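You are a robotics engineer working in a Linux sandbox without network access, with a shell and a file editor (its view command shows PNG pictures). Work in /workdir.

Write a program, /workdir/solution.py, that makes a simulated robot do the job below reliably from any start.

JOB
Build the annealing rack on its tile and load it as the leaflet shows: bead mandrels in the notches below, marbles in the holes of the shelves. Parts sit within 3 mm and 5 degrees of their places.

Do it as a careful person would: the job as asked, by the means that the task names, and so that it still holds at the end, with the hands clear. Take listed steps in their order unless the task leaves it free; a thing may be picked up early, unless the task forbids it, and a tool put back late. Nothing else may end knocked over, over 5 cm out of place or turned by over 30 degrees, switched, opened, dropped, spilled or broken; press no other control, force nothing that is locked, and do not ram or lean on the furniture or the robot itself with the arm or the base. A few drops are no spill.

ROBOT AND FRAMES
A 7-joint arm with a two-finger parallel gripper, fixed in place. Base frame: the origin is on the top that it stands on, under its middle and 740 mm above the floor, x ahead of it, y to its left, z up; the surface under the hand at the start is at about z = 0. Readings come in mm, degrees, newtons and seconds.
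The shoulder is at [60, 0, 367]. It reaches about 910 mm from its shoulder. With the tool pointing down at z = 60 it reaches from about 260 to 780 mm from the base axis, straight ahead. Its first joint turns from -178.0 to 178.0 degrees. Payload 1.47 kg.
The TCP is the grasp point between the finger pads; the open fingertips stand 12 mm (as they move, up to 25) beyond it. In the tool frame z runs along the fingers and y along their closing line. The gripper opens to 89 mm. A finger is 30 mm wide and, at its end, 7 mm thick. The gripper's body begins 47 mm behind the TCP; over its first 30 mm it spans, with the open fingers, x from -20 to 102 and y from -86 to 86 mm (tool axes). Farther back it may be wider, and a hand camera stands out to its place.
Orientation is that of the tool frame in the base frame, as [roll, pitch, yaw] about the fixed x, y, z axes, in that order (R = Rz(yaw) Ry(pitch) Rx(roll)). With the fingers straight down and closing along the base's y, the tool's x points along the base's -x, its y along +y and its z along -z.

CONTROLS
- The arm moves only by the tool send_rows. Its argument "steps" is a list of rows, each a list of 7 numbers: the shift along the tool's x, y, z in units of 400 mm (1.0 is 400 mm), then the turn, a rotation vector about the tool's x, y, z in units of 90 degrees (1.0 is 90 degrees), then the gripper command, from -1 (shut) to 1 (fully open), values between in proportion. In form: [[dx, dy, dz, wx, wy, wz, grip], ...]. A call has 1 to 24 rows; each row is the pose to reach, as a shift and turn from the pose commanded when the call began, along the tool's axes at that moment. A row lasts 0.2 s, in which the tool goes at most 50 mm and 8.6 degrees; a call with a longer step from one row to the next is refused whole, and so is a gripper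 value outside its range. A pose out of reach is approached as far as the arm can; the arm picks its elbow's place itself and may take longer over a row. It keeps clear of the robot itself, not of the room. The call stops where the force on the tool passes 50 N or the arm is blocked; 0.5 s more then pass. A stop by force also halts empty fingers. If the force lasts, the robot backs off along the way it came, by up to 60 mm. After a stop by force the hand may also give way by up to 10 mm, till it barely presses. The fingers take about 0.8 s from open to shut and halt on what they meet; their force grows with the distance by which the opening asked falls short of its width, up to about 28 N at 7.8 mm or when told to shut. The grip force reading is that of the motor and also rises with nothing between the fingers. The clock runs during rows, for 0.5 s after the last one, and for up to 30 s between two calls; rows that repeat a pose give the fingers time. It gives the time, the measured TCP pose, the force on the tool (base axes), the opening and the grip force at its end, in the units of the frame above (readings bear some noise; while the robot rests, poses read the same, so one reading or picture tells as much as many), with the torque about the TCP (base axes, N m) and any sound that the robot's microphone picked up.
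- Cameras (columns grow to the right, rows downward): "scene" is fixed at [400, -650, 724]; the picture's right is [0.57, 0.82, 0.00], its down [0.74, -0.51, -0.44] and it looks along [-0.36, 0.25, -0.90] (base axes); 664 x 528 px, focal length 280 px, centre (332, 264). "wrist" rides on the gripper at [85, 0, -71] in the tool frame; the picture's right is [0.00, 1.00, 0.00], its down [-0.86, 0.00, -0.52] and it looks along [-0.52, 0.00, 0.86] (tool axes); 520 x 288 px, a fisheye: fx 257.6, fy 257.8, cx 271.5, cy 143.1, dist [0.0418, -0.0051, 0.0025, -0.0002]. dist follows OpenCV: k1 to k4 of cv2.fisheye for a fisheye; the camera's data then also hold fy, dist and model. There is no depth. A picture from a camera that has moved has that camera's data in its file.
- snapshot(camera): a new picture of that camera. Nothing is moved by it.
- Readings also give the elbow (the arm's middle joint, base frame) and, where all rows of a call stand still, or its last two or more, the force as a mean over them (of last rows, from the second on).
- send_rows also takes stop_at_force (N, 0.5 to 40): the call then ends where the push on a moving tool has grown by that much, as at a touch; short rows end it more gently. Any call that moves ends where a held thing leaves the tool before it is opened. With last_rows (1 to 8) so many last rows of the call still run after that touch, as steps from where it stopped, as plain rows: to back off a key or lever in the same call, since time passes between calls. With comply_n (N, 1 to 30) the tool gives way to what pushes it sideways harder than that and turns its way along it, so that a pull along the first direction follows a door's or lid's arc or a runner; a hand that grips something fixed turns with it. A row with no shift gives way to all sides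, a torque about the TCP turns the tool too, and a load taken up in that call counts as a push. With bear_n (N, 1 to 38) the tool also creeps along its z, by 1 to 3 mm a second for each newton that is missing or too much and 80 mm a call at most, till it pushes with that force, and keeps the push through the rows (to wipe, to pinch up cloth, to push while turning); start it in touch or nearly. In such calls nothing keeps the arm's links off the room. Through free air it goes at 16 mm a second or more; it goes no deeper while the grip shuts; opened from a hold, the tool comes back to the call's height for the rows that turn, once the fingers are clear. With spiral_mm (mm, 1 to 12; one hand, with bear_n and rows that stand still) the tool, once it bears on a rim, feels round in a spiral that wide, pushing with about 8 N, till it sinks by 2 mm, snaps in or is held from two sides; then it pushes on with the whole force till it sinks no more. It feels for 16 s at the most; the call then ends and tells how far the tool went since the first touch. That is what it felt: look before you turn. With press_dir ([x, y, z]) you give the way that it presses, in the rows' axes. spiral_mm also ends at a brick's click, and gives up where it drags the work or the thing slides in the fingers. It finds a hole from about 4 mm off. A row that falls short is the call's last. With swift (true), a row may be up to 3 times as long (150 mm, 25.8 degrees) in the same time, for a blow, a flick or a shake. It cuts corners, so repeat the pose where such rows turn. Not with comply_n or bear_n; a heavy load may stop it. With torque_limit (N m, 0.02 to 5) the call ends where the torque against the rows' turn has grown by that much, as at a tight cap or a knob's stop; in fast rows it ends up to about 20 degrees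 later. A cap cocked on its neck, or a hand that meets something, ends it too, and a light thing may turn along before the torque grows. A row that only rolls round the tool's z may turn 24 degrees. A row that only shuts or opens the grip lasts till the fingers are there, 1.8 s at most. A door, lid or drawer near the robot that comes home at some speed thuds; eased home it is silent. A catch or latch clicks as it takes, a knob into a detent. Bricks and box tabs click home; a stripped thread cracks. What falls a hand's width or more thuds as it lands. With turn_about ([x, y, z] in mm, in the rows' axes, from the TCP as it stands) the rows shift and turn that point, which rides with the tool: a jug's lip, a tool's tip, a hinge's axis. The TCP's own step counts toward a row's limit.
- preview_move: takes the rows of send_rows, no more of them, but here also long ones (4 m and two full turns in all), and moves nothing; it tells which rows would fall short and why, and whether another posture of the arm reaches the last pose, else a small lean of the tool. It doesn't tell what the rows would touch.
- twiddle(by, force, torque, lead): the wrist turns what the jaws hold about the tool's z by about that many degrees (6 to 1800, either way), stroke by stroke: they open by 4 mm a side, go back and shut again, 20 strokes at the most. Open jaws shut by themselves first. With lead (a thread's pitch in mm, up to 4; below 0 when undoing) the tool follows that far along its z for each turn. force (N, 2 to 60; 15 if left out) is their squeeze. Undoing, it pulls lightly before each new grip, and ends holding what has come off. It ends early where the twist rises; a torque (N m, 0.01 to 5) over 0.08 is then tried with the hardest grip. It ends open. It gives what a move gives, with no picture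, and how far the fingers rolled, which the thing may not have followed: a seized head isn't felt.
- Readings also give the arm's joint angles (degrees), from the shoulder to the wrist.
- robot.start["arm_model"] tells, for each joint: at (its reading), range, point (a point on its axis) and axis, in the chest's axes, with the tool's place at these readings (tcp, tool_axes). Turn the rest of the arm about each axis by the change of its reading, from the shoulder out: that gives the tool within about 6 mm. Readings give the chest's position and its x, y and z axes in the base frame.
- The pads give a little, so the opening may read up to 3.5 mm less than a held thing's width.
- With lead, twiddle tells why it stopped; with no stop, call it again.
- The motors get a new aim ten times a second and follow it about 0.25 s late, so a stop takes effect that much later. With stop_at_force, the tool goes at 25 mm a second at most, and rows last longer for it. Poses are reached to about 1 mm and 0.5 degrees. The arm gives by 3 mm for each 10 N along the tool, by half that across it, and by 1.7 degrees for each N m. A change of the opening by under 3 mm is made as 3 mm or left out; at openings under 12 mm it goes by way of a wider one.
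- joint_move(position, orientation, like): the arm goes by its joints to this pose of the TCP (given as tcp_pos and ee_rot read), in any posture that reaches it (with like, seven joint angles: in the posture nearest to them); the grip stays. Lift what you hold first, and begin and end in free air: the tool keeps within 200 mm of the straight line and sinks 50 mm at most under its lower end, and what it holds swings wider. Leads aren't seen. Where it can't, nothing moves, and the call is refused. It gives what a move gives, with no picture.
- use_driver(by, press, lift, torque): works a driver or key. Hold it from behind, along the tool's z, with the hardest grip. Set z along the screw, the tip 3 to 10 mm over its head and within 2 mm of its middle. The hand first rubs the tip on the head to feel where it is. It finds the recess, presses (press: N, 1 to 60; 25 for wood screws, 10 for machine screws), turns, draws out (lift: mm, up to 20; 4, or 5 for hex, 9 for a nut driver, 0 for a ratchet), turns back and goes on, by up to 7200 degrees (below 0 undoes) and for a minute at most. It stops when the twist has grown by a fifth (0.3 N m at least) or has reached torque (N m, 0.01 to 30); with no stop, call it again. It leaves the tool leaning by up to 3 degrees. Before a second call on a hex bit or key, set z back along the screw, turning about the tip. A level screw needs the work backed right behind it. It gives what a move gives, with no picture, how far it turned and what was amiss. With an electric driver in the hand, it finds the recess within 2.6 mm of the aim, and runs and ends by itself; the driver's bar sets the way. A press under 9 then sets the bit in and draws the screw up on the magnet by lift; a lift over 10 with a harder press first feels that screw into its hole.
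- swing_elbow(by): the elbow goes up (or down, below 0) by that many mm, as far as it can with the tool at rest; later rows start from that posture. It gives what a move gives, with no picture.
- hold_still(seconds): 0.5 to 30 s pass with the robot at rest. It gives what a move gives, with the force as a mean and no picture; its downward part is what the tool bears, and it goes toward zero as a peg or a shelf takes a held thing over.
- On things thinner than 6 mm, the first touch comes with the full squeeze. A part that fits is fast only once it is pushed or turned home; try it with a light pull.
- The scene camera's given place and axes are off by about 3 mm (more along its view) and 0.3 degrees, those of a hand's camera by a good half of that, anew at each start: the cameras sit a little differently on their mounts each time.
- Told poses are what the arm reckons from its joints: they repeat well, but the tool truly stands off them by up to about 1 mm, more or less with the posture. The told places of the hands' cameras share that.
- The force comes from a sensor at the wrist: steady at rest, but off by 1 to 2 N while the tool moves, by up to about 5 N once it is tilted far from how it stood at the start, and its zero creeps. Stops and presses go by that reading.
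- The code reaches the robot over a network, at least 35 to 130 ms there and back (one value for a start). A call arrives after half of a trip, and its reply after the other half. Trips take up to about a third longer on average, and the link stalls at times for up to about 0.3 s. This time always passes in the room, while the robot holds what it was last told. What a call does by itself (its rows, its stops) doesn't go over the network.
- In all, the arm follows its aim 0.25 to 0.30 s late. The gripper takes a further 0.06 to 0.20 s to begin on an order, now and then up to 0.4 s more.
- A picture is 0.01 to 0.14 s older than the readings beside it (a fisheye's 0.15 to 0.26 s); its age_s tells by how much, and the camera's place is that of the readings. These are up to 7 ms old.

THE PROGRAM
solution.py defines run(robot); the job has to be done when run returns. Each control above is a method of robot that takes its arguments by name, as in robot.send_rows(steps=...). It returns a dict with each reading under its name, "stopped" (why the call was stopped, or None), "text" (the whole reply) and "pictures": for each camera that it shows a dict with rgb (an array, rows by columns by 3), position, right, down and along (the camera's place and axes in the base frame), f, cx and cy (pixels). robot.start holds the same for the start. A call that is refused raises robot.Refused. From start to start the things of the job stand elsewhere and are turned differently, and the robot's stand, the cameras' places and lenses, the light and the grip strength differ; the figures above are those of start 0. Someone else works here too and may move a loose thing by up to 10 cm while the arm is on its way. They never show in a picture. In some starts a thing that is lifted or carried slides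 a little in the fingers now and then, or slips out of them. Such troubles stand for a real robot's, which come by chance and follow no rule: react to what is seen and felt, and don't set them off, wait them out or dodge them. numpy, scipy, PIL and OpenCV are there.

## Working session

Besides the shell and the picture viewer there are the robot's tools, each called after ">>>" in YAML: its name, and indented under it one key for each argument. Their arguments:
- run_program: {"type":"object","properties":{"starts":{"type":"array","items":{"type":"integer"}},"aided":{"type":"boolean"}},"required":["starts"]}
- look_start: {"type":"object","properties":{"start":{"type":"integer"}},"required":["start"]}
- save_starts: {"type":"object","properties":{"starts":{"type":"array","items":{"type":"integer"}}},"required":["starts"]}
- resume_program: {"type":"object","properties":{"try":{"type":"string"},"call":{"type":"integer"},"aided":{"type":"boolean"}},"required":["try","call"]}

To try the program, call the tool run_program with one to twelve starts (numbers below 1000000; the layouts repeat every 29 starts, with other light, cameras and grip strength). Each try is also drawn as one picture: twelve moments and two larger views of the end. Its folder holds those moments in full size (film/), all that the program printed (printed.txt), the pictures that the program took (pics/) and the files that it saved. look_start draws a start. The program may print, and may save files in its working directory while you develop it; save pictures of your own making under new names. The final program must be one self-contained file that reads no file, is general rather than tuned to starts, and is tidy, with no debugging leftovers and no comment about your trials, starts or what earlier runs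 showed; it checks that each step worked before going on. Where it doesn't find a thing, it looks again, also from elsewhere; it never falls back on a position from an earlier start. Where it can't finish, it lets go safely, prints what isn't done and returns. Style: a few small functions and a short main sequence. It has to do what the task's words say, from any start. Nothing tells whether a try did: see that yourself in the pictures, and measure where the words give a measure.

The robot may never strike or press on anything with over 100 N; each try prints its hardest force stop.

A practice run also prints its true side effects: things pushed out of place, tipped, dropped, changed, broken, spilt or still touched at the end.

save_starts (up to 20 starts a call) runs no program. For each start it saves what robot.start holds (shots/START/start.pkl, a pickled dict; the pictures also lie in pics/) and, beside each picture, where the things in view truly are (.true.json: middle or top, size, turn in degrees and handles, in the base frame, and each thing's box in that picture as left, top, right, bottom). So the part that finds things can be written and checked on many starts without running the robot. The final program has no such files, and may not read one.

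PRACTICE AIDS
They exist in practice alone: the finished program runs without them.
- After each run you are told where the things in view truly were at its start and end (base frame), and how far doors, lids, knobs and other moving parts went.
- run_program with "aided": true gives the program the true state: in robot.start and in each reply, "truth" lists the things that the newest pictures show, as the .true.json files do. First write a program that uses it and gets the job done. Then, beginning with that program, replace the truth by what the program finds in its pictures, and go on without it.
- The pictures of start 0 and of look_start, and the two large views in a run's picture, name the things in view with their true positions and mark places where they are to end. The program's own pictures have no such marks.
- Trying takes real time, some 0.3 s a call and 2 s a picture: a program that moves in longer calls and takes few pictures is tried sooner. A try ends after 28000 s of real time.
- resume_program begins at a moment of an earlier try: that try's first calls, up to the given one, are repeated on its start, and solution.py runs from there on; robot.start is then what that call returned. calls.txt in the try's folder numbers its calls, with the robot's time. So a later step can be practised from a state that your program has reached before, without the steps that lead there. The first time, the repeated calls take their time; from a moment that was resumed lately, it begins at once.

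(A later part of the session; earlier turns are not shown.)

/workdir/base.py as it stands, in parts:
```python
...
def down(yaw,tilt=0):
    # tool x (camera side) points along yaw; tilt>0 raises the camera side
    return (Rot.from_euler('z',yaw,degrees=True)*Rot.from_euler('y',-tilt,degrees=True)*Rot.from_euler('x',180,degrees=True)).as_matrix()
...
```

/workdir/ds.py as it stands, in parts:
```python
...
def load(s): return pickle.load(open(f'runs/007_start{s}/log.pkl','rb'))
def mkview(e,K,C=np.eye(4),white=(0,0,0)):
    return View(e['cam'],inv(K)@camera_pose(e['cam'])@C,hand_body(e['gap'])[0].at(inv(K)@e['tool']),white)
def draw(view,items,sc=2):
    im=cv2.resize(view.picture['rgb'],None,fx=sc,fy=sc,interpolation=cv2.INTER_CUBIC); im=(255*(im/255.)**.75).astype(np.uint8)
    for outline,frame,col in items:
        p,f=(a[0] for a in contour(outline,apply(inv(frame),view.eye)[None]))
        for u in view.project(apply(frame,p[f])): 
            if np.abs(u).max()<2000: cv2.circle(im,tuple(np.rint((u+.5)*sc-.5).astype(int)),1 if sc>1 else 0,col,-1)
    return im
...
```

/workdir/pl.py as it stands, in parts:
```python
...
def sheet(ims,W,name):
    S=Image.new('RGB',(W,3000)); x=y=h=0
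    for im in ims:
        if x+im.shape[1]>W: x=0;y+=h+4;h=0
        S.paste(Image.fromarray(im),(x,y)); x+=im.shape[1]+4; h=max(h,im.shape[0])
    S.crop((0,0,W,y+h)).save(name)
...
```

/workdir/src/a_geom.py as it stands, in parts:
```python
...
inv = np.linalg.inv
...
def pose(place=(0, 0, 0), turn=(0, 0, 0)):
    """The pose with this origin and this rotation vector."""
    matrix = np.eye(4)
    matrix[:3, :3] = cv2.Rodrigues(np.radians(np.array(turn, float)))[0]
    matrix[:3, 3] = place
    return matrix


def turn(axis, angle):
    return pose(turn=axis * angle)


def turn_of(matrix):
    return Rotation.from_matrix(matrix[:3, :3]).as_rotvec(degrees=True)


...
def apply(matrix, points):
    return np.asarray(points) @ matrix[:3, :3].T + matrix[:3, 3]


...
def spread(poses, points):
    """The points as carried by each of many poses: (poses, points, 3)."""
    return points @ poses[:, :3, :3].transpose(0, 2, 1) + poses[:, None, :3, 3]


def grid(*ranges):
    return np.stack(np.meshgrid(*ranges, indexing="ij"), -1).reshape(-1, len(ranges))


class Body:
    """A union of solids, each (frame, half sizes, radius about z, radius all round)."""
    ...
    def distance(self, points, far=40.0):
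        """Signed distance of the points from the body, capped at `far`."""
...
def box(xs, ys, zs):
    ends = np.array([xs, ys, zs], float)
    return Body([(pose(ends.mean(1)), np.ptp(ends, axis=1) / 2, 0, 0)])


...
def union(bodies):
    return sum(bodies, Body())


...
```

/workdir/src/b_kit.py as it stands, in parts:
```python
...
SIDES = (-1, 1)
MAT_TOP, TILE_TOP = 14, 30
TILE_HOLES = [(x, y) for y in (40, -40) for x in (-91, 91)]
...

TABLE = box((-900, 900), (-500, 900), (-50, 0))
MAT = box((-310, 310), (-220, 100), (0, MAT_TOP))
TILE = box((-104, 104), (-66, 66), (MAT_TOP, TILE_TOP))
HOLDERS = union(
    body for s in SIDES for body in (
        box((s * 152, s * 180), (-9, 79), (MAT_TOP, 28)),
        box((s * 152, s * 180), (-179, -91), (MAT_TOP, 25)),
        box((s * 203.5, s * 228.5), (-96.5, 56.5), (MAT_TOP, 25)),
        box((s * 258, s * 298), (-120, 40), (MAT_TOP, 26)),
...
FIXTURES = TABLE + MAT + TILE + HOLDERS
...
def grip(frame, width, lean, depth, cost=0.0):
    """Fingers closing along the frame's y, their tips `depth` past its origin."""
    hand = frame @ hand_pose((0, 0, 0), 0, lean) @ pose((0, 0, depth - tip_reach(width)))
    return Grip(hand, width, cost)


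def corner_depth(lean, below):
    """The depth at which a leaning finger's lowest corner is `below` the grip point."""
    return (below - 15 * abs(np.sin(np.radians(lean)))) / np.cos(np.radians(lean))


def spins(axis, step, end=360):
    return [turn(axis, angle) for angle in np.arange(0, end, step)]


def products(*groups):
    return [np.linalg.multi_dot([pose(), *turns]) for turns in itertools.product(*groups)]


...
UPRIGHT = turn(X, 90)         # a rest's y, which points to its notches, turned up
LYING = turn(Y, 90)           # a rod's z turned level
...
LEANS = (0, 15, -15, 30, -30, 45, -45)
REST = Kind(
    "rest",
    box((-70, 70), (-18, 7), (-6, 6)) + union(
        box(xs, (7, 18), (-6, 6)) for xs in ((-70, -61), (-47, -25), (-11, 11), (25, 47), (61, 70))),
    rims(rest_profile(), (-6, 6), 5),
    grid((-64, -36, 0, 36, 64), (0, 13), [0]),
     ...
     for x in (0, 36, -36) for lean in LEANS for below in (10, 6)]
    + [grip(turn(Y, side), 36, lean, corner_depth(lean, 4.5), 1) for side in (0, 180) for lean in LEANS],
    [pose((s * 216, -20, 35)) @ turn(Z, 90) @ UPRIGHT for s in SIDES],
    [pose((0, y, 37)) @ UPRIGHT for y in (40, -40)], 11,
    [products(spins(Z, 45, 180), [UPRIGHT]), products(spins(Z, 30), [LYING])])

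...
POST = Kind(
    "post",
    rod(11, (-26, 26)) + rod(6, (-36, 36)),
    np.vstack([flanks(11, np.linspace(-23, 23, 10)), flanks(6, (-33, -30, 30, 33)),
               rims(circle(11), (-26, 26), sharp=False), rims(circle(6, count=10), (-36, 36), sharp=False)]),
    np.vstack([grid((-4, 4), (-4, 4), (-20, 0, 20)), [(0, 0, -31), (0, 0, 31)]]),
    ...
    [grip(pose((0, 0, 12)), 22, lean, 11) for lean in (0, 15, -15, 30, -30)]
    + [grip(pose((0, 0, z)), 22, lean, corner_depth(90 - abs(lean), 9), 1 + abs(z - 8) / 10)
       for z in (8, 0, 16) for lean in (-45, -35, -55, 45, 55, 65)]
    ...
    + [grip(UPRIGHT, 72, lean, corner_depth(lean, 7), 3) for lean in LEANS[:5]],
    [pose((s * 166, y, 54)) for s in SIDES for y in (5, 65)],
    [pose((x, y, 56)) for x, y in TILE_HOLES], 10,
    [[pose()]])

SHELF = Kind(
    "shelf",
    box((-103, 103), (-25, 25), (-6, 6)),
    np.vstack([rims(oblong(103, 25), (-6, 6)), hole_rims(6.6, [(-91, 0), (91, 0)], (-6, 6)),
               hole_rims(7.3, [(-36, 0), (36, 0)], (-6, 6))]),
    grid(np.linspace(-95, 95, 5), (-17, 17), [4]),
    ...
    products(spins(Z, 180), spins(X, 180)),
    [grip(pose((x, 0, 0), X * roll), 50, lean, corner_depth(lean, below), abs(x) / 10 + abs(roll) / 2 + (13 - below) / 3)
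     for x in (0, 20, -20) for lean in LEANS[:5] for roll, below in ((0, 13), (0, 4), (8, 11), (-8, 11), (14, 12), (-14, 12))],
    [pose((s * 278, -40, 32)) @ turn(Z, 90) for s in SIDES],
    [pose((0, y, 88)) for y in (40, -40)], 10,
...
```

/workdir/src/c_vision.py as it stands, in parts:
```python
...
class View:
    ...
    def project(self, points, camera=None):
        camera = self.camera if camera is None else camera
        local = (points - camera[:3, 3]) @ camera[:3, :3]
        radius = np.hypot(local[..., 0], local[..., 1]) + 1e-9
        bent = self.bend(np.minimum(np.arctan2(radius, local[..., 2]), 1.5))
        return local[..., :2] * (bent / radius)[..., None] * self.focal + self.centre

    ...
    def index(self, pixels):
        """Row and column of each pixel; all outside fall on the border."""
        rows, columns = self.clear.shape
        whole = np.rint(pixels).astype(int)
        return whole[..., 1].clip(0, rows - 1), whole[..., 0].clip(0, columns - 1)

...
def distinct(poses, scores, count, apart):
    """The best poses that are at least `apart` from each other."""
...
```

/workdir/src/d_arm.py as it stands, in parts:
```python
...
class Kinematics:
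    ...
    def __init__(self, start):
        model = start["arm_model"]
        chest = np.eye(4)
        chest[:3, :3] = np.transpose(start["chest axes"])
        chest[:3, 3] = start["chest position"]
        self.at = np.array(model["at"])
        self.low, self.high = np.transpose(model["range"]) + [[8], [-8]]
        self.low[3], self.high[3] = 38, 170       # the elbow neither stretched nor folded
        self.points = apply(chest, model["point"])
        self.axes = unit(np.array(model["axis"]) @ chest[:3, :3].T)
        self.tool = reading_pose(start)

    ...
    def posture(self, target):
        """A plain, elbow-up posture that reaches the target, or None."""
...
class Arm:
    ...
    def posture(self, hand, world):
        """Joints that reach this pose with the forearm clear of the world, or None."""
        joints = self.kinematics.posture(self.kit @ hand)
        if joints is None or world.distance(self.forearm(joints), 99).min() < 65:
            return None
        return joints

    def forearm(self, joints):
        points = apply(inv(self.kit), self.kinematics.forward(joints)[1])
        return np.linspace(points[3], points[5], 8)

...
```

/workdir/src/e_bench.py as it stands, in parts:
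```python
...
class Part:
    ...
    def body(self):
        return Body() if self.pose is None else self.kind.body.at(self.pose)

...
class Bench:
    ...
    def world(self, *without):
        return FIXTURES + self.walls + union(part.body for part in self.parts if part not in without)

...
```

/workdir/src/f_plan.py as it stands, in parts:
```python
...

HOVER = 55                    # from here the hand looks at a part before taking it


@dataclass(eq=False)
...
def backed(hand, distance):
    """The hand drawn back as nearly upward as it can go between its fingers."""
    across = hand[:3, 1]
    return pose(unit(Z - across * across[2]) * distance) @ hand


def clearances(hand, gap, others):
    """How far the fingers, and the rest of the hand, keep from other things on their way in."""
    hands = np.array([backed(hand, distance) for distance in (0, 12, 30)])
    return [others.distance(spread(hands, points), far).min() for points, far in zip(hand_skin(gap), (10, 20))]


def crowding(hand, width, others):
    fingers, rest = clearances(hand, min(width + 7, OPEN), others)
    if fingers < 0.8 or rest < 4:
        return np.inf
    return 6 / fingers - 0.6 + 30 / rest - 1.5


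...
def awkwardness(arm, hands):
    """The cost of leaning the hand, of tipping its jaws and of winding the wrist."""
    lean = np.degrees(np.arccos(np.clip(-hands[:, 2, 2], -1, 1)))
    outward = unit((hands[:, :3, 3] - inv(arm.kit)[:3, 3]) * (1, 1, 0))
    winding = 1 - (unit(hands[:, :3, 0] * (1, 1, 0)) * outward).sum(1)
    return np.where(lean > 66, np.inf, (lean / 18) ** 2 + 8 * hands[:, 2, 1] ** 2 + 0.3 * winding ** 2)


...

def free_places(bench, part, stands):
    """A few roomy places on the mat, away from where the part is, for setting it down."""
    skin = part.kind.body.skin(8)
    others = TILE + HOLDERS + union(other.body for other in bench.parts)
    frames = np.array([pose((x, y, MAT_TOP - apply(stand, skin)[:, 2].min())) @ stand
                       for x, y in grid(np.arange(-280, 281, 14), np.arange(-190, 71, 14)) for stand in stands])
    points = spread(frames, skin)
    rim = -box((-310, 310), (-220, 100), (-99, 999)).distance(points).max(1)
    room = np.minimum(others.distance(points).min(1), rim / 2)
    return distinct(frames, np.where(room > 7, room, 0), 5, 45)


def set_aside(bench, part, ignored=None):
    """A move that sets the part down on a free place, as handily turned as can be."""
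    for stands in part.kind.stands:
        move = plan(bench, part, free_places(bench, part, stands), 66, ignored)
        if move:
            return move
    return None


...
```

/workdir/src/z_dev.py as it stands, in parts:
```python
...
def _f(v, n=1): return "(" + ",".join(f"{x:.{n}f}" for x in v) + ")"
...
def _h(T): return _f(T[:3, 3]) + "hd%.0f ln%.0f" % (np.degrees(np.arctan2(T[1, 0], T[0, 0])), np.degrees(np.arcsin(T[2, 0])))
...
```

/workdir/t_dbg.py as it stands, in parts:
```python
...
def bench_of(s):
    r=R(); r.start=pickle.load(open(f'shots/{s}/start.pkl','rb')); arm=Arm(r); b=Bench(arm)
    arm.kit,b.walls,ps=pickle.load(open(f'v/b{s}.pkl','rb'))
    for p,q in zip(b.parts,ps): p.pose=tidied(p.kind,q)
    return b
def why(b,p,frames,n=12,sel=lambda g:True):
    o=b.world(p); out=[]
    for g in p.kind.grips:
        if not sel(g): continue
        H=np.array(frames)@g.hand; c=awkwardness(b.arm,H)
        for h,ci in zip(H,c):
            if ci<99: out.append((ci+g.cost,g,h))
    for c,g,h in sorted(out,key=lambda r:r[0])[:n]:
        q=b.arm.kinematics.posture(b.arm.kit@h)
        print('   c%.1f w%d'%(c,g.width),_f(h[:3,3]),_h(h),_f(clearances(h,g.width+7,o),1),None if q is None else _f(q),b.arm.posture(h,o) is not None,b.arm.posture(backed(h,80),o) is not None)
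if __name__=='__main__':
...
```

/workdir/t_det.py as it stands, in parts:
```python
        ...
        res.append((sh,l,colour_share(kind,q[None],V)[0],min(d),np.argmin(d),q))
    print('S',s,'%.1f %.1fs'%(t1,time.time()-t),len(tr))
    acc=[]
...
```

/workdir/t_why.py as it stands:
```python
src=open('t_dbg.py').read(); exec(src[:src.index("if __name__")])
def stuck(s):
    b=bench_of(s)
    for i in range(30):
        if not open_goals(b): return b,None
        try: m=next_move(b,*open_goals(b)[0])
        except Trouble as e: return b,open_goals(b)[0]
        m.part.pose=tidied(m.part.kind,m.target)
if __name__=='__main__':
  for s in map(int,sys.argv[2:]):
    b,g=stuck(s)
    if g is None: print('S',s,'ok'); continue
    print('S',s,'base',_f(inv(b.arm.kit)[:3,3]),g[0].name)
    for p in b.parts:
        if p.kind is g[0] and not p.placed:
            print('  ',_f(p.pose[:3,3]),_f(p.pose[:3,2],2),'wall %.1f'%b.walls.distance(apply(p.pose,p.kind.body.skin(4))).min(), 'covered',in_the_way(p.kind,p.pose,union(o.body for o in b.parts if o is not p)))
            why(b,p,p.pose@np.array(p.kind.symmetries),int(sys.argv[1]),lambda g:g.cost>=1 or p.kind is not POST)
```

View /workdir/v/a.png

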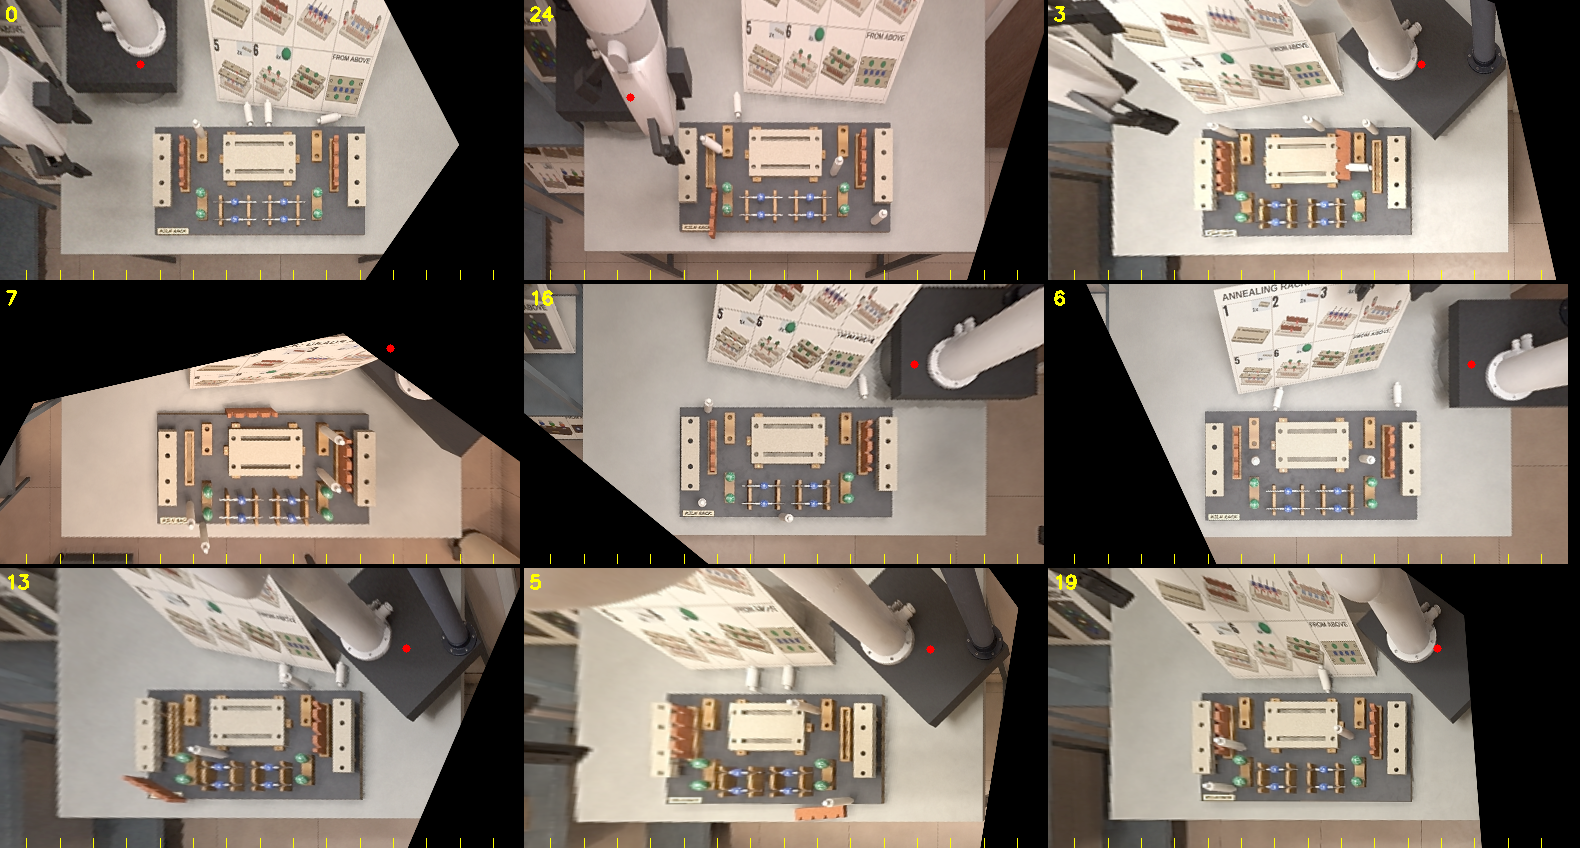

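```bash
cd /workdir && python - <<'E'
s=open('src/b_kit.py').read()
a=s.index('    + [grip(turn(Y, side), 36'); b=s.index('    [pose((s * 216')
s=s[:a]+'''    + [grip(pose((x, 0, 0)) @ turn(Y, side), 36, lean, corner_depth(lean, 4.5), 1 + abs(x) / 15)
       for x in (0, 30, -30) for side in (0, 180) for lean in LEANS]
    + [grip(pose((x, 0, 0)) @ turn(Y, side), 36, 0, depth, 6 - depth + abs(x) / 15)
       for x in (0, 25, -25) for side in (0, 180) for depth in (0, -2)],
'''+s[b:]
s=s.replace("[products(spins(Z, 45, 180), [UPRIGHT]), products(spins(Z, 30), [LYING])])","[products(spins(Z, 45, 180), [UPRIGHT]), products(spins(Z, 30), [LYING]), spins(Z, 45)])")
a=s.index('    + [grip(pose((0, 0, z)), 22, lean'); b=s.index('    [pose((s * 166, y, 54))')
s=s[:a]+'''    + [grip(pose((0, 0, z)), 22, s * lean, corner_depth(90 - lean, 9), 1 + abs(z - 6) / 10)
       for z in (6, -2, 14, 22) for s in SIDES for lean in (45, 55, 35, 65, 75, 90)]
    + [grip(UPRIGHT @ pose((x, 0, 0)), 72, lean, corner_depth(lean, 8), 3 + abs(x) / 4)
       for x in (0, 9, -9) for lean in LEANS],
'''+s[b:]
s=s.replace('''    [pose((x, y, 56)) for x, y in TILE_HOLES], 10,
    [[pose()]])''','''    [pose((x, y, 56)) for x, y in TILE_HOLES], 10,
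    [[pose()], products(spins(Z, 45, 180), [LYING])])''')
s=s.replace("TABLE = box((-900, 900), (-500, 900), (-50, 0))","TABLE = box((-600, 600), (-283, 500), (-50, 0))")
open('src/b_kit.py','w').write(s)
s=open('src/f_plan.py').read()
a=s.index('def free_places'); b=s.index('def set_aside')
s=s[:a]+'''def free_places(bench, part, stands):
    """A few roomy places on the mat or beside it, well within reach, for setting the part down."""
    skin, base = part.kind.body.skin(8), inv(bench.arm.kit)[:3, 3]
    frames = np.array([pose((x, y, MAT_TOP * (abs(x) < 310) - apply(stand, skin)[:, 2].min())) @ stand
                       for x, y in grid(np.arange(-440, 441, 20), np.arange(-170, 71, 20)) for stand in stands])
    points = spread(frames, skin)
    others = TILE + HOLDERS + bench.walls + union(other.body for other in bench.parts)
    rim = np.abs(box((-310, 310), (-220, 100), (-99, 999)).distance(points, 99)).min(1)
    room = np.minimum(others.distance(points).min(1), rim * 0.7)
    ease = 1 - np.abs(np.linalg.norm(frames[:, :3, 3] - base, axis=1) - 450) / 400
    return distinct(frames, np.where(room > 10, room * ease, 0), 5, 60)


'''+s[b:]
open('src/f_plan.py','w').write(s)
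E
export OMP_NUM_THREADS=1 OPENBLAS_NUM_THREADS=1; (python t_plan.py 0 3 5 12 13 6 > a.txt 2>&1 &  python t_plan.py 15 16 21 25 20 > b.txt 2>&1; wait); cat a.txt b.txt | cut -c1-140
```

```text
S 0 0s []
   post (205,125,11) (-440,-150,10) 72 c6.8 hd-77 ln0 ro0 | hd-90 ln0 ro0 4.9s
   post (-440,-150,10) (-360,-170,36) 22 c17.0 hd0 ln45 ro0 | hd-90 ln-45 ro0 0.7s
   post (-33,137,11) (-380,-170,36) 22 c21.8 hd99 ln35 ro0 | hd-75 ln-55 ro0 2.3s
   post (25,137,17) (-380,-170,10) 22 c5.1 hd-88 ln1 ro0 | hd-90 ln15 ro-0 3.1s
   post (-380,-170,10) (-440,-150,36) 22 c16.5 hd-90 ln-45 ro0 | hd-105 ln45 ro0 0.6s
S 3 0s []
  !! no rest can be taken
S 5 0s []
  !! no rest can be taken
S 12 0s []
   post (242,149,11) (440,-170,36) 22 c19.5 hd-94 ln-25 ro0 | hd-60 ln65 ro0 1.4s
   post (-226,-146,25) (440,-170,10) 72 c4.9 hd-179 ln15 ro-0 | hd-90 ln0 ro0 3.5s
   post (440,-170,10) (440,-110,36) 22 c16.8 hd180 ln45 ro-0 | hd-90 ln-45 ro0 0.4s
S 13 0s []
   mandrel (-70,-130,34) (54,0,46) 20 c9.2 hd-179 ln5 ro24 | hd-90 ln-0 ro0 0.1s
   post (88,145,11) (440,-170,36) 22 c24.2 hd-86 ln-25 ro0 | hd-45 ln65 ro0 6.4s
  !! no post can be taken
S 6 0s []
   post (-96,137,11) (380,-170,36) 22 c21.1 hd-105 ln-25 ro0 | hd-150 ln65 ro0 1.5s
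   post (254,147,11) (440,-170,36) 22 c17.0 hd-90 ln35 ro0 | hd-90 ln-55 ro0 0.6s
  !! no shelf can be taken
S 15 0s []
   mandrel (-70,-180,33) (54,0,46) 20 c11.1 hd-180 ln-0 ro-30 | hd-90 ln-0 ro0 0.1s
   post (-100,141,11) (440,-170,36) 22 c24.3 hd-84 ln-25 ro0 | hd-60 ln65 ro0 2.1s
S 16 0s []
  !! no post can be taken
S 21 0s []
   post (-48,143,11) (440,-170,10) 72 c5.1 hd-171 ln-0 ro0 | hd-90 ln0 ro0 4.0s
   post (440,-170,10) (440,-110,36) 22 c17.4 hd0 ln45 ro0 | hd-90 ln-45 ro0 0.6s
S 25 0s []
   post (76,143,11) (380,-150,10) 22 c9.4 hd90 ln15 ro0 | hd-90 ln15 ro-0 8.4s
   post (380,-150,10) (440,-170,36) 22 c17.0 hd-90 ln-35 ro0 | hd-105 ln55 ro0 5.6s
  !! no post can be taken
S 20 0s []
   mandrel (70,-130,33) (54,0,46) 20 c9.2 hd176 ln-14 ro15 | hd-90 ln-15 ro0 0.2s
   post (206,143,11) (440,-170,36) 22 c16.8 hd92 ln35 ro0 | hd-90 ln-55 ro0 0.7s
   post (-89,138,11) (380,-170,36) 22 c23.4 hd-91 ln-25 ro0 | hd-150 ln65 ro0 2.0s
  !! no shelf can be taken
```

```bash
cd /workdir && cat > t1.py <<'E'
src=open('t_why.py').read(); exec(src[:src.index("if __name__=='__main__':\n  for s in map")])
def best(b,p,n=6,sel=lambda g:True):
    """grips ranked by clearance"""
    o=b.world(p); out=[]
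    for g in p.kind.grips:
        if not sel(g): continue
        H=p.pose@np.array(p.kind.symmetries)@g.hand; c=awkwardness(b.arm,H)
        for h,ci in zip(H,c):
            if ci<99: f,r=clearances(h,g.width+7,o); out.append((min(f-.8,r-4,1)-ci/100,ci+g.cost,g,h,f,r))
    for m,c,g,h,f,r in sorted(out,key=lambda r:-r[0])[:n]:
        q=b.arm.kinematics.posture(b.arm.kit@h)
        print('   c%.1f w%d'%(c,g.width),_f(h[:3,3]),_h(h),'%.1f %.1f'%(f,r),None if q is None else _f(q),[b.arm.posture(backed(h,d),o) is not None for d in (0,30,55,80)])
if __name__=='__main__':
  for s,kind,at,n in ((3,REST,(120,12),5),(5,REST,(128,-248),5),(13,POST,(252,146),6),(16,POST,(223,160),6),(6,SHELF,(-278,-40),0)):
    b=bench_of(s); print('S',s,_f(inv(b.arm.kit)[:3,3]),_f(turn_of(b.arm.kit)))
    p=min((p for p in b.parts if p.kind is kind),key=lambda p:np.linalg.norm(p.pose[:2,3]-at))
    if kind is not REST:
        for q in b.parts:
            if q is not p and q.kind is POST: q.pose=None
    best(b,p,n)
E
python t1.py
```

```text
S 3 (340,286,-0) (0,0,135)
   c15.0 w36 (134,12,52) hd89 ln0 ro-34 -2.1 11.1 (25,16,-2,159,-103,32,-99) [True, True, True, True]
   c15.0 w36 (134,12,52) hd89 ln0 ro-34 -2.1 11.1 (25,16,-2,159,-103,32,-99) [True, True, True, True]
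   c16.6 w36 (135,37,52) hd89 ln0 ro-34 -2.5 10.9 (24,15,-2,162,-108,32,-96) [True, True, True, False]
   c16.6 w36 (135,37,52) hd89 ln0 ro-34 -2.5 10.9 (24,15,-2,162,-108,32,-96) [True, True, True, False]
   c14.6 w36 (134,37,50) hd89 ln0 ro-34 -3.5 9.7 (23,15,-2,162,-108,32,-95) [True, True, True, False]
S 5 (440,237,-0) (0,0,135)
   c7.7 w36 (103,-248,31) hd-176 ln-0 ro-0 -1.2 10.3 (11,42,-0,112,0,26,52) [True, True, True, True]
   c7.7 w36 (103,-248,31) hd-176 ln-0 ro-0 -1.2 10.3 (11,42,-0,112,0,26,52) [True, True, True, True]
   c9.7 w36 (103,-248,33) hd-176 ln-0 ro-0 -1.2 11.9 (11,42,-0,112,0,26,52) [True, True, True, True]
   c9.7 w36 (103,-248,33) hd-176 ln-0 ro-0 -1.2 11.9 (11,42,-0,112,0,26,52) [True, True, True, True]
   c9.3 w36 (74,-250,29) hd-176 ln-45 ro-0 -1.6 4.8 (-4,74,3,54,24,90,31) [True, True, True, True]
S 13 (440,237,0) (-0,0,135)
   c2.7 w22 (251,124,27) hd-93 ln-0 ro0 2.3 14.7 (-45,22,8,162,-141,4,60) [True, False, False, False]
   c1.9 w22 (252,132,27) hd-93 ln-0 ro0 2.3 10.0 (-48,22,8,163,-142,5,58) [True, False, False, False]
   c3.4 w22 (251,119,30) hd-93 ln-15 ro0 2.3 15.2 (-17,16,-5,169,-80,12,16) [True, False, False, False]
   c2.6 w22 (251,127,30) hd-93 ln-15 ro0 2.3 15.4 (-20,16,-5,169,-84,13,17) [True, False, False, False]
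   c3.2 w22 (251,127,30) hd87 ln15 ro0 2.3 9.2 (-21,16,-4,169,-84,13,-163) [True, False, False, False]
   c4.0 w22 (251,119,30) hd87 ln15 ro0 2.3 16.0 (-19,16,-4,169,-81,13,-164) [True, False, False, False]
S 16 (390,237,0) (0,0,90)
   c7.5 w22 (218,137,25) hd-82 ln-0 ro-30 -7.3 -2.2 (-79,22,0,158,4,30,-90) [True, True, True, True]
   c6.7 w22 (217,145,25) hd-82 ln-0 ro-30 -7.3 -1.1 (-80,22,0,158,2,30,-90) [True, True, True, True]
   c5.9 w22 (216,153,25) hd-82 ln-0 ro-30 -7.3 0.1 (-82,22,0,158,0,30,-90) [True, True, True, True]
   c6.7 w22 (215,157,25) hd-82 ln-0 ro-30 -7.3 0.6 (-83,22,-0,158,-1,30,-90) [True, True, True, True]
   c6.7 w22 (215,161,25) hd-82 ln-0 ro-30 -7.3 1.2 (-84,22,-0,158,-2,30,-90) [True, True, True, True]
   c5.9 w22 (214,165,25) hd-82 ln-0 ro-30 -7.3 1.7 (-85,22,-0,158,-3,30,-90) [True, True, True, True]
S 6 (490,237,0) (0,0,90)
```

```bash
cd /workdir && python - <<'E'
src=open('t_dbg.py').read(); exec(src[:src.index("if __name__")])
from pl import sheet
ims=[]
for s,at in ((3,(120,12,30)),(5,(128,-248,6)),(13,(252,146,11))):
    b=bench_of(s); L=load(s); V=[mkview(e,b.arm.kit) for e in L if e['tag'] in('close','survey')]
    V=[v for v in V if v.clear[v.index(v.project(np.array(at,float)))]]
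    V.sort(key=lambda v:np.linalg.norm(v.eye-at))
    for v in V[:2]: ims.append(draw(v,[(p.kind.outline,p.pose,(0,255,0)) for p in b.parts if np.linalg.norm(p.pose[:3,3]-at)<20],1.5))
sheet(ims,1580,'v/a.png')
E
```

```text
(no output)
```

View /workdir/v/a.png

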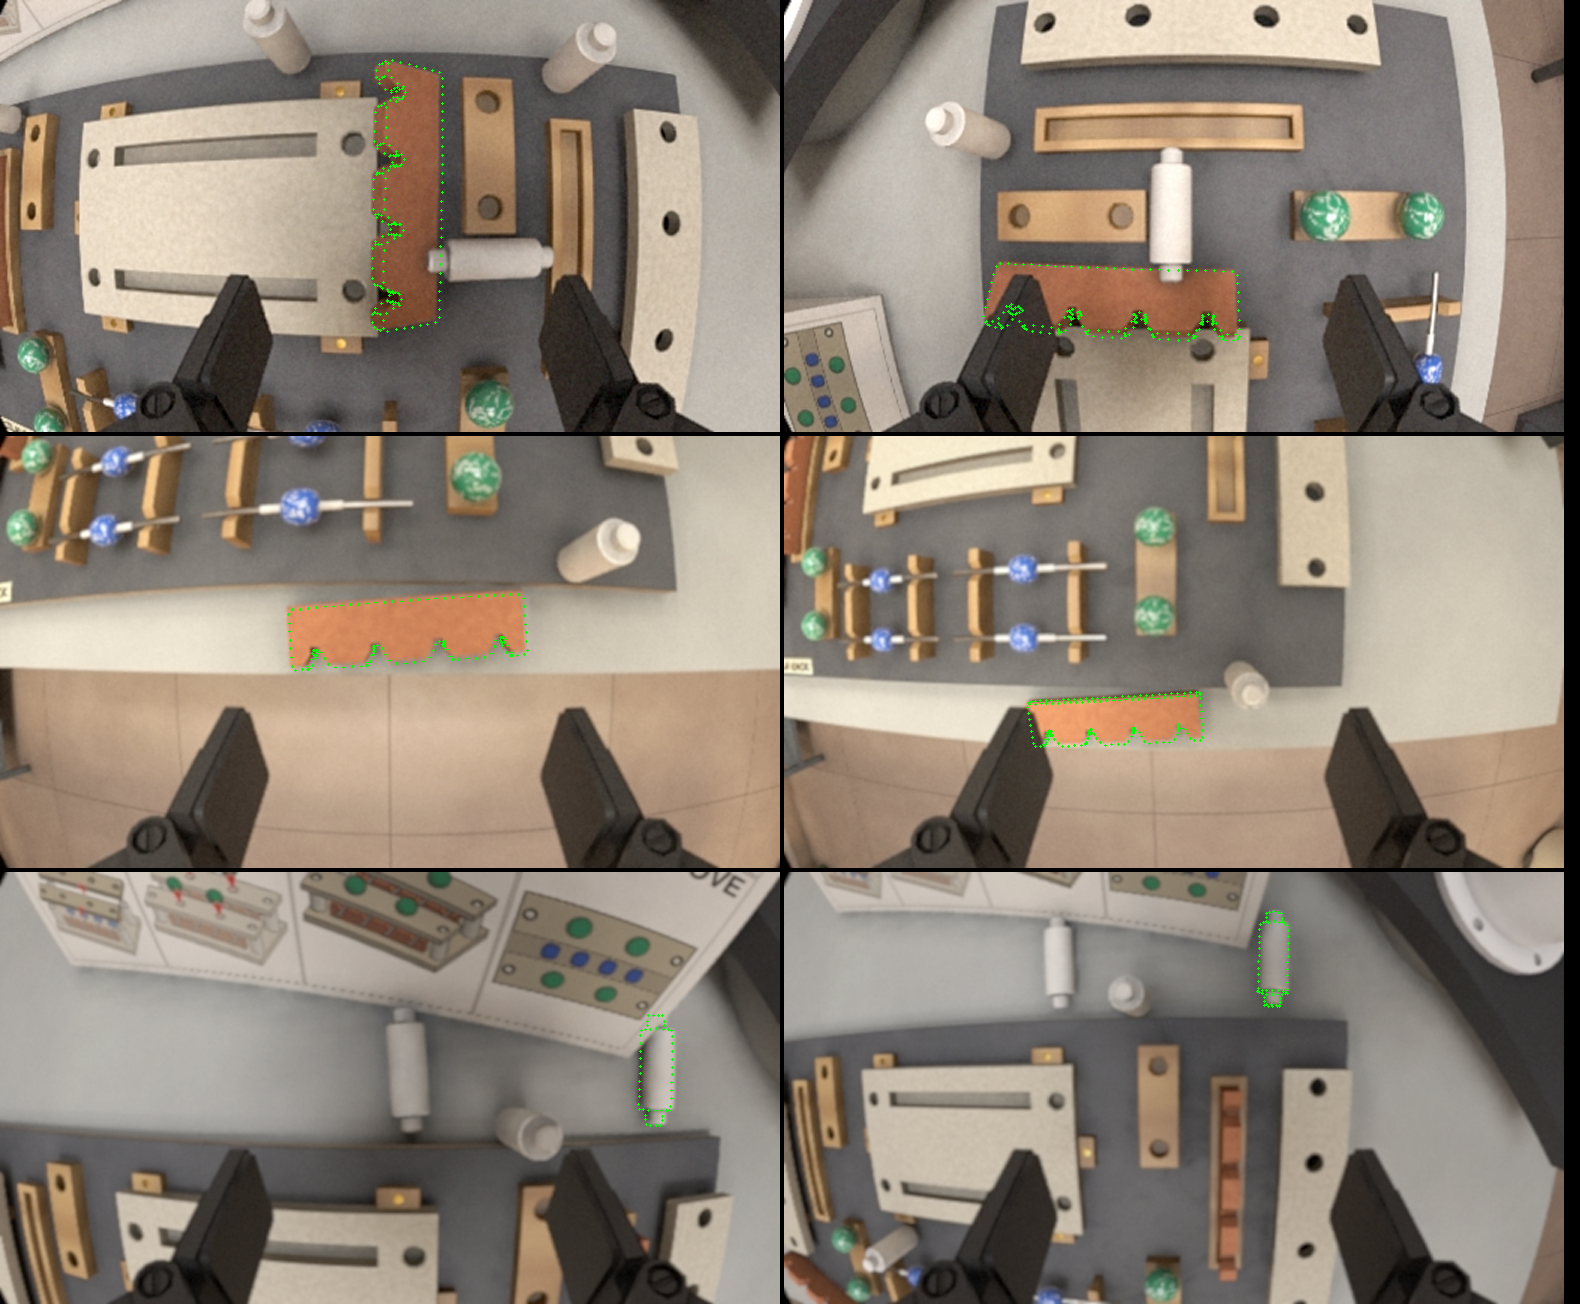

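```bash
cd /workdir && cat > t2.py <<'E'
src=open('t1.py').read(); exec(src[:src.index("if __name__=='__main__':\n  for s,kind")])
b=bench_of(6); k=b.arm.kinematics; print(b.arm.robot.start['arm_model']['range'])
for s in (6,20,11,14,4):
  b=bench_of(s); k=b.arm.kinematics; print('S',s,_f(apply(inv(b.arm.kit),k.points[0])))
  for low in (38,27):
    k.low[3]=low; out=[]
    for x in (0,25):
      for lean in (0,15,30,-15,-30):
        for roll in (0,5,8,11,14,17,20,23):
            ok=[k.posture(b.arm.kit@pose((-278,-40+x,32),Z*90)@turn(X,roll)@turn(Z,fl)@grip(pose(),50,lean,8).hand) for fl in (0,180)]
            if any(o is not None for o in ok): out.append(f'{x}/{lean}:{roll}'); break
    print('  ',low,*out)
E
python t2.py
```

```text
[[-175.0, 175.0], [-116.0, 118.0], [-175.0, 175.0], [-3.0, 181.0], [-175.0, 175.0], [-95.0, 178.0], [-175.0, 175.0]]
S 6 (490,177,367)
   38 0/0:23 0/15:20 0/30:20 0/-15:20 0/-30:20 25/0:23 25/15:20 25/30:20 25/-15:20 25/-30:20
   27 0/0:23 0/15:20 0/30:20 0/-15:20 0/-30:20 25/0:20 25/15:17 25/30:17 25/-15:17 25/-30:17
S 20 (490,177,367)
   38 0/0:23 0/15:20 0/30:20 0/-15:20 0/-30:20 25/0:23 25/15:20 25/30:20 25/-15:20 25/-30:20
   27 0/0:23 0/15:20 0/30:20 0/-15:20 0/-30:20 25/0:20 25/15:17 25/30:17 25/-15:17 25/-30:17
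S 11 (448,245,367)
   38 0/0:20 0/15:14 0/30:11 0/-15:14 0/-30:11 25/0:17 25/15:11 25/30:11 25/-15:11 25/-30:11
   27 0/0:17 0/15:11 0/30:11 0/-15:11 0/-30:11 25/0:14 25/15:11 25/30:8 25/-15:11 25/-30:8
S 14 (448,245,367)
   38 0/0:20 0/15:14 0/30:11 0/-15:14 0/-30:11 25/0:17 25/15:11 25/30:11 25/-15:11 25/-30:11
   27 0/0:17 0/15:11 0/30:11 0/-15:11 0/-30:11 25/0:14 25/15:11 25/30:8 25/-15:11 25/-30:8
S 4 (430,237,367)
   38 0/0:14 0/15:8 0/30:5 0/-15:8 0/-30:5 25/0:11 25/15:5 25/30:5 25/-15:5 25/-30:5
   27 0/0:11 0/15:8 0/30:5 0/-15:5 0/-30:5 25/0:8 25/15:5 25/30:5 25/-15:5 25/-30:5
```

```bash
cd /workdir && python - <<'E'
s=open('src/b_kit.py').read()
s=s.replace("for x in (0, 25, -25) for side in (0, 180) for depth in (0, -2)]","for x in (0, 25, -25, 48, -48) for side in (0, 180) for depth in (2, 0, -2.3)]")
s=s.replace("for z in (6, -2, 14, 22) for s in SIDES","for z in (6, -2, 14, 22, 30) for s in SIDES")
a=s.index('    [grip(pose((x, 0, 0), X * roll), 50'); b=s.index('    [pose((s * 278, -40, 32))')
s=s[:a]+'''    [grip(pose((x, 0, 0), X * s * roll), 50, lean, corner_depth(lean, below), abs(x) / 10 + roll / 2 + cost)
     for x in (0, 25, -25) for lean in LEANS[:5] for s in SIDES
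     for roll, below, cost in ((0, 13, 0), (0, 4, 3), (8, 11, 0), (13.5, 8, 0), (17, 6.5, 2)) if roll or s > 0],
'''+s[b:]
open('src/b_kit.py','w').write(s)
s=open('src/d_arm.py').read()
s=s.replace("= 38, 170 ","= 27, 172 ").replace("> 725:","> 735:")
open('src/d_arm.py','w').write(s)
s=open('src/f_plan.py').read()
s=s.replace("width + 7","width + SNUG").replace("if fingers < 0.8 or","if fingers < 0.6 or").replace("return 6 / fingers - 0.6","return 7 / (fingers + 0.5) - 0.6")
s=s.replace('''before taking it
''','''before taking it
SNUG = 6                      # the least by which the jaws open wider than a part
''')
open('src/f_plan.py','w').write(s)
E
sed -i 's/g.width+7/g.width+6/' t1.py t_dbg.py
cat > t2.py <<'E'
src=open('t1.py').read(); exec(src[:src.index("if __name__=='__main__':\n  for s,kind")])
for s,at in ((13,(252,146)),(16,(223,160))):
    b=bench_of(s); p=min((p for p in b.parts if p.kind is POST),key=lambda p:np.linalg.norm(p.pose[:2,3]-at))
    for q in b.parts:
        if q is not p and q.kind is POST: q.pose=None
    o=b.world(p); n=0; print('S',s)
    for g in p.kind.grips:
        H=p.pose@np.array(p.kind.symmetries)@g.hand; c=awkwardness(b.arm,H)
        for h,ci in zip(H,c):
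            if ci<99:
                f,r=clearances(h,g.width+6,o)
                if f>.6 and r>2:
                    Q=[b.arm.kinematics.posture(b.arm.kit@backed(h,d)) for d in (0,55,80)]
                    if Q[1] is not None or s==16: print('   w%d'%g.width,_f(h[:3,3]),_h(h),'%.1f %.1f'%(f,r),[None if q is None else int(o.distance(b.arm.forearm(q),99).min()) for q in Q], None if Q[0] is None else _f(Q[0]))
E
export OMP_NUM_THREADS=1 OPENBLAS_NUM_THREADS=1; (python t_plan.py 3 5 6 11 > a.txt 2>&1 &  python t2.py > b.txt 2>&1; wait); cat a.txt b.txt | cut -c1-140 | head -60
```

```text
S 3 0s []
   post (167,-23,28) (380,-170,36) 22 c17.2 hd-180 ln-28 ro0 | hd-60 ln55 ro0 30.8s
   rest (120,12,30) (440,-70,6) 36 c21.3 hd89 ln0 ro-34 | hd0 ln0 ro0 11.1s
   rest (440,-70,6) (440,-150,70) 36 c17.1 hd0 ln45 ro0 | hd0 ln-45 ro0 6.5s
   rest (440,-150,70) (0,-40,37) 12 c15.9 hd-90 ln60 ro-0 | hd180 ln-30 ro-0 0.1s
S 5 0s []
  !! no rest can be taken
S 6 0s []
   post (-96,137,11) (380,-170,36) 22 c21.1 hd-105 ln-25 ro0 | hd-150 ln65 ro0 1.8s
   post (254,147,11) (440,-170,36) 22 c17.0 hd-90 ln35 ro0 | hd-90 ln-55 ro0 0.6s
   shelf (-278,-40,32) (0,-40,88) 50 c16.8 hd-86 ln14 ro17 | hd-176 ln14 ro17 0.4s
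S 11 0s []
   post (100,137,11) (440,-150,36) 22 c23.3 hd-88 ln-25 ro0 | hd-60 ln65 ro0 1.6s
   shelf (-278,-40,32) (0,-40,88) 50 c11.7 hd-85 ln30 ro8 | hd-175 ln30 ro8 0.3s
S 13
S 16
```

```bash
cd /workdir && cat > t2.py <<'E'
src=open('t1.py').read(); exec(src[:src.index("if __name__=='__main__':\n  for s,kind")])
b=bench_of(5); p=min((p for p in b.parts if p.kind is REST),key=lambda p:p.pose[2,3]); print(_f(p.pose[:3,3],1),_f(turn_of(p.pose),1)); best(b,p,4)
for s,at in ((13,(252,146)),(16,(223,160))):
    b=bench_of(s); p=min((p for p in b.parts if p.kind is POST),key=lambda p:np.linalg.norm(p.pose[:2,3]-at))
    for q in b.parts:
        if q is not p and q.kind in(POST,REST): q.pose=None
    o=b.world(p); print('S',s); W=b.walls.solids
    for g in p.kind.grips:
        if g.width>30 or not any(abs(g.cost-c)<.01 for c in (1.8,3.4)): continue
        H=p.pose@np.array(p.kind.symmetries)@g.hand; c=awkwardness(b.arm,H)
        for h,ci in zip(H,c):
            if ci<99 and abs(h[2,1])<.1 and h[1,2]>.3 and h[1,3]<at[1]-14:
                Q=[b.arm.kinematics.posture(b.arm.kit@backed(h,d)) for d in (0,55,80)]
                print('   ',_f(h[:3,3]),_h(h),'fix',_f(clearances(h,28,FIXTURES+union(q.body for q in b.parts if q is not p))),'leaf',_f(clearances(h,28,Body(W[:1]))),'stand',_f(clearances(h,28,Body(W[1:]))),[None if q is None else int(o.distance(b.arm.forearm(q),99).min()) for q in Q], None if Q[0] is None else _f(Q[0]))
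E
python t2.py | cut -c1-150
```

```text
(127.7,-246.5,6.0) (0.0,-0.0,-176.1)
   c11.5 w36 (80,-250,33) hd-176 ln-0 ro-0 0.8 19.4 (9,43,-0,108,0,28,51) [True, True, True, True]
   c11.5 w36 (80,-250,33) hd-176 ln-0 ro-0 0.8 19.4 (9,43,-0,108,0,28,51) [True, True, True, True]
   c9.2 w36 (80,-250,31) hd-176 ln-0 ro-0 -0.3 18.3 (9,44,-0,108,0,28,51) [True, True, True, True]
   c9.2 w36 (80,-250,31) hd-176 ln-0 ro-0 -0.3 18.3 (9,44,-0,108,0,28,51) [True, True, True, True]
S 13
    (251,129,30) hd87 ln45 ro0 fix (2,9) leaf (5,20) stand (10,20) [None, None, None] None
    (251,123,29) hd87 ln55 ro0 fix (2,-5) leaf (10,20) stand (10,20) [None, None, None] None
    (251,129,30) hd-93 ln-45 ro0 fix (2,-6) leaf (5,20) stand (10,20) [99, 99, 99] (9,27,-3,156,-37,42,1)
    (251,123,29) hd-93 ln-55 ro0 fix (2,-15) leaf (10,20) stand (10,20) [99, 99, 99] (14,35,-2,147,-30,53,-0)
    (251,113,30) hd87 ln45 ro0 fix (2,9) leaf (10,20) stand (10,20) [None, None, None] None
    (251,118,31) hd87 ln35 ro0 fix (2,20) leaf (10,20) stand (10,20) [None, None, 87] None
    (250,107,29) hd87 ln55 ro0 fix (1,-5) leaf (10,20) stand (10,20) [None, None, None] None
    (251,123,31) hd87 ln25 ro0 fix (2,20) leaf (9,20) stand (10,20) [None, None, None] None
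    (251,113,30) hd-93 ln-45 ro0 fix (2,-6) leaf (10,20) stand (10,20) [99, 99, 99] (11,28,-2,153,-33,44,-1)
    (251,118,31) hd-93 ln-35 ro0 fix (2,-5) leaf (10,20) stand (10,20) [99, 92, 87] (4,21,-3,161,-42,33,1)
    (250,107,29) hd-93 ln-55 ro0 fix (1,-15) leaf (10,20) stand (10,20) [99, 99, 99] (15,36,-2,145,-28,54,-1)
    (251,123,31) hd-93 ln-25 ro0 fix (2,9) leaf (9,20) stand (10,20) [97, None, None] (-6,16,-4,167,-57,22,6)
    (250,97,30) hd87 ln45 ro0 fix (-4,1) leaf (10,20) stand (10,20) [None, None, None] None
    (250,102,31) hd87 ln35 ro0 fix (-2,9) leaf (10,20) stand (10,20) [None, None, 96] None
    (250,91,29) hd87 ln55 ro0 fix (-5,-5) leaf (10,20) stand (10,20) [None, None, None] None
    (250,107,31) hd87 ln25 ro0 fix (-1,18) leaf (10,20) stand (10,20) [None, 72, None] None
    (250,97,30) hd-93 ln-45 ro0 fix (-4,-6) leaf (10,20) stand (10,20) [99, 99, 99] (13,28,-2,151,-30,45,-2)
    (250,102,31) hd-93 ln-35 ro0 fix (-2,-5) leaf (10,20) stand (10,20) [99, 99, 96] (7,21,-3,159,-38,34,-1)
    (250,91,29) hd-93 ln-55 ro0 fix (-5,-15) leaf (10,20) stand (10,20) [99, 99, 99] (17,36,-2,142,-26,56,-2)
    (250,107,31) hd-93 ln-25 ro0 fix (-1,9) leaf (10,20) stand (10,20) [99, 72, None] (-2,17,-4,166,-51,23,3)
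S 16
    (225,143,30) hd98 ln45 ro0 fix (2,9) leaf (10,20) stand (-1,-22) [None, None, None] None
    (226,137,29) hd98 ln55 ro0 fix (2,-5) leaf (10,20) stand (-2,-22) [None, None, None] None
    (225,143,30) hd-82 ln-45 ro0 fix (2,-6) leaf (10,20) stand (-1,-22) [99, 96, 86] (-41,26,-4,160,-56,40,5)
    (226,137,29) hd-82 ln-55 ro0 fix (2,-15) leaf (10,20) stand (-2,-22) [99, 99, 99] (-33,34,-3,152,-46,49,4)
    (228,127,30) hd98 ln45 ro0 fix (2,9) leaf (10,20) stand (-4,-20) [None, None, None] None
    (227,132,31) hd98 ln35 ro0 fix (2,20) leaf (10,20) stand (-3,-22) [None, None, None] None
    (228,121,29) hd98 ln55 ro0 fix (2,-5) leaf (10,20) stand (-4,-15) [None, None, None] None
    (226,137,31) hd98 ln25 ro0 fix (2,20) leaf (10,20) stand (-2,-22) [None, None, None] None
    (228,127,30) hd-82 ln-45 ro0 fix (2,-6) leaf (10,20) stand (-4,-20) [99, 99, 94] (-38,26,-3,158,-51,41,4)
    (227,132,31) hd-82 ln-35 ro0 fix (2,-5) leaf (10,20) stand (-3,-22) [99, 74, None] (-48,20,-4,164,-64,32,6)
    (228,121,29) hd-82 ln-55 ro0 fix (2,-15) leaf (10,20) stand (-4,-15) [99, 99, 99] (-30,34,-3,151,-42,50,2)
    (226,137,31) hd-82 ln-25 ro0 fix (2,9) leaf (10,20) stand (-2,-22) [95, None, None] (-61,16,-4,168,-81,23,9)
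    (230,111,30) hd98 ln45 ro0 fix (2,9) leaf (10,20) stand (-4,-12) [None, None, None] None
    (229,116,31) hd98 ln35 ro0 fix (2,18) leaf (10,20) stand (-4,-22) [None, None, 74] None
    (231,105,29) hd98 ln55 ro0 fix (-0,-5) leaf (10,20) stand (-4,-9) [None, None, None] None
    (228,121,31) hd98 ln25 ro0 fix (2,20) leaf (10,20) stand (-4,-22) [None, None, None] None
    (230,111,30) hd-82 ln-45 ro0 fix (2,-6) leaf (10,20) stand (-4,-12) [99, 99, 99] (-34,27,-3,157,-47,42,2)
    (229,116,31) hd-82 ln-35 ro0 fix (2,-5) leaf (10,20) stand (-4,-22) [99, 81, 74] (-44,20,-4,163,-58,32,4)
    (231,105,29) hd-82 ln-55 ro0 fix (-0,-15) leaf (10,20) stand (-4,-9) [99, 99, 99] (-28,35,-3,149,-39,52,1)
    (228,121,31) hd-82 ln-25 ro0 fix (2,9) leaf (10,20) stand (-4,-22) [97, None, None] (-56,16,-4,167,-75,23,7)
```

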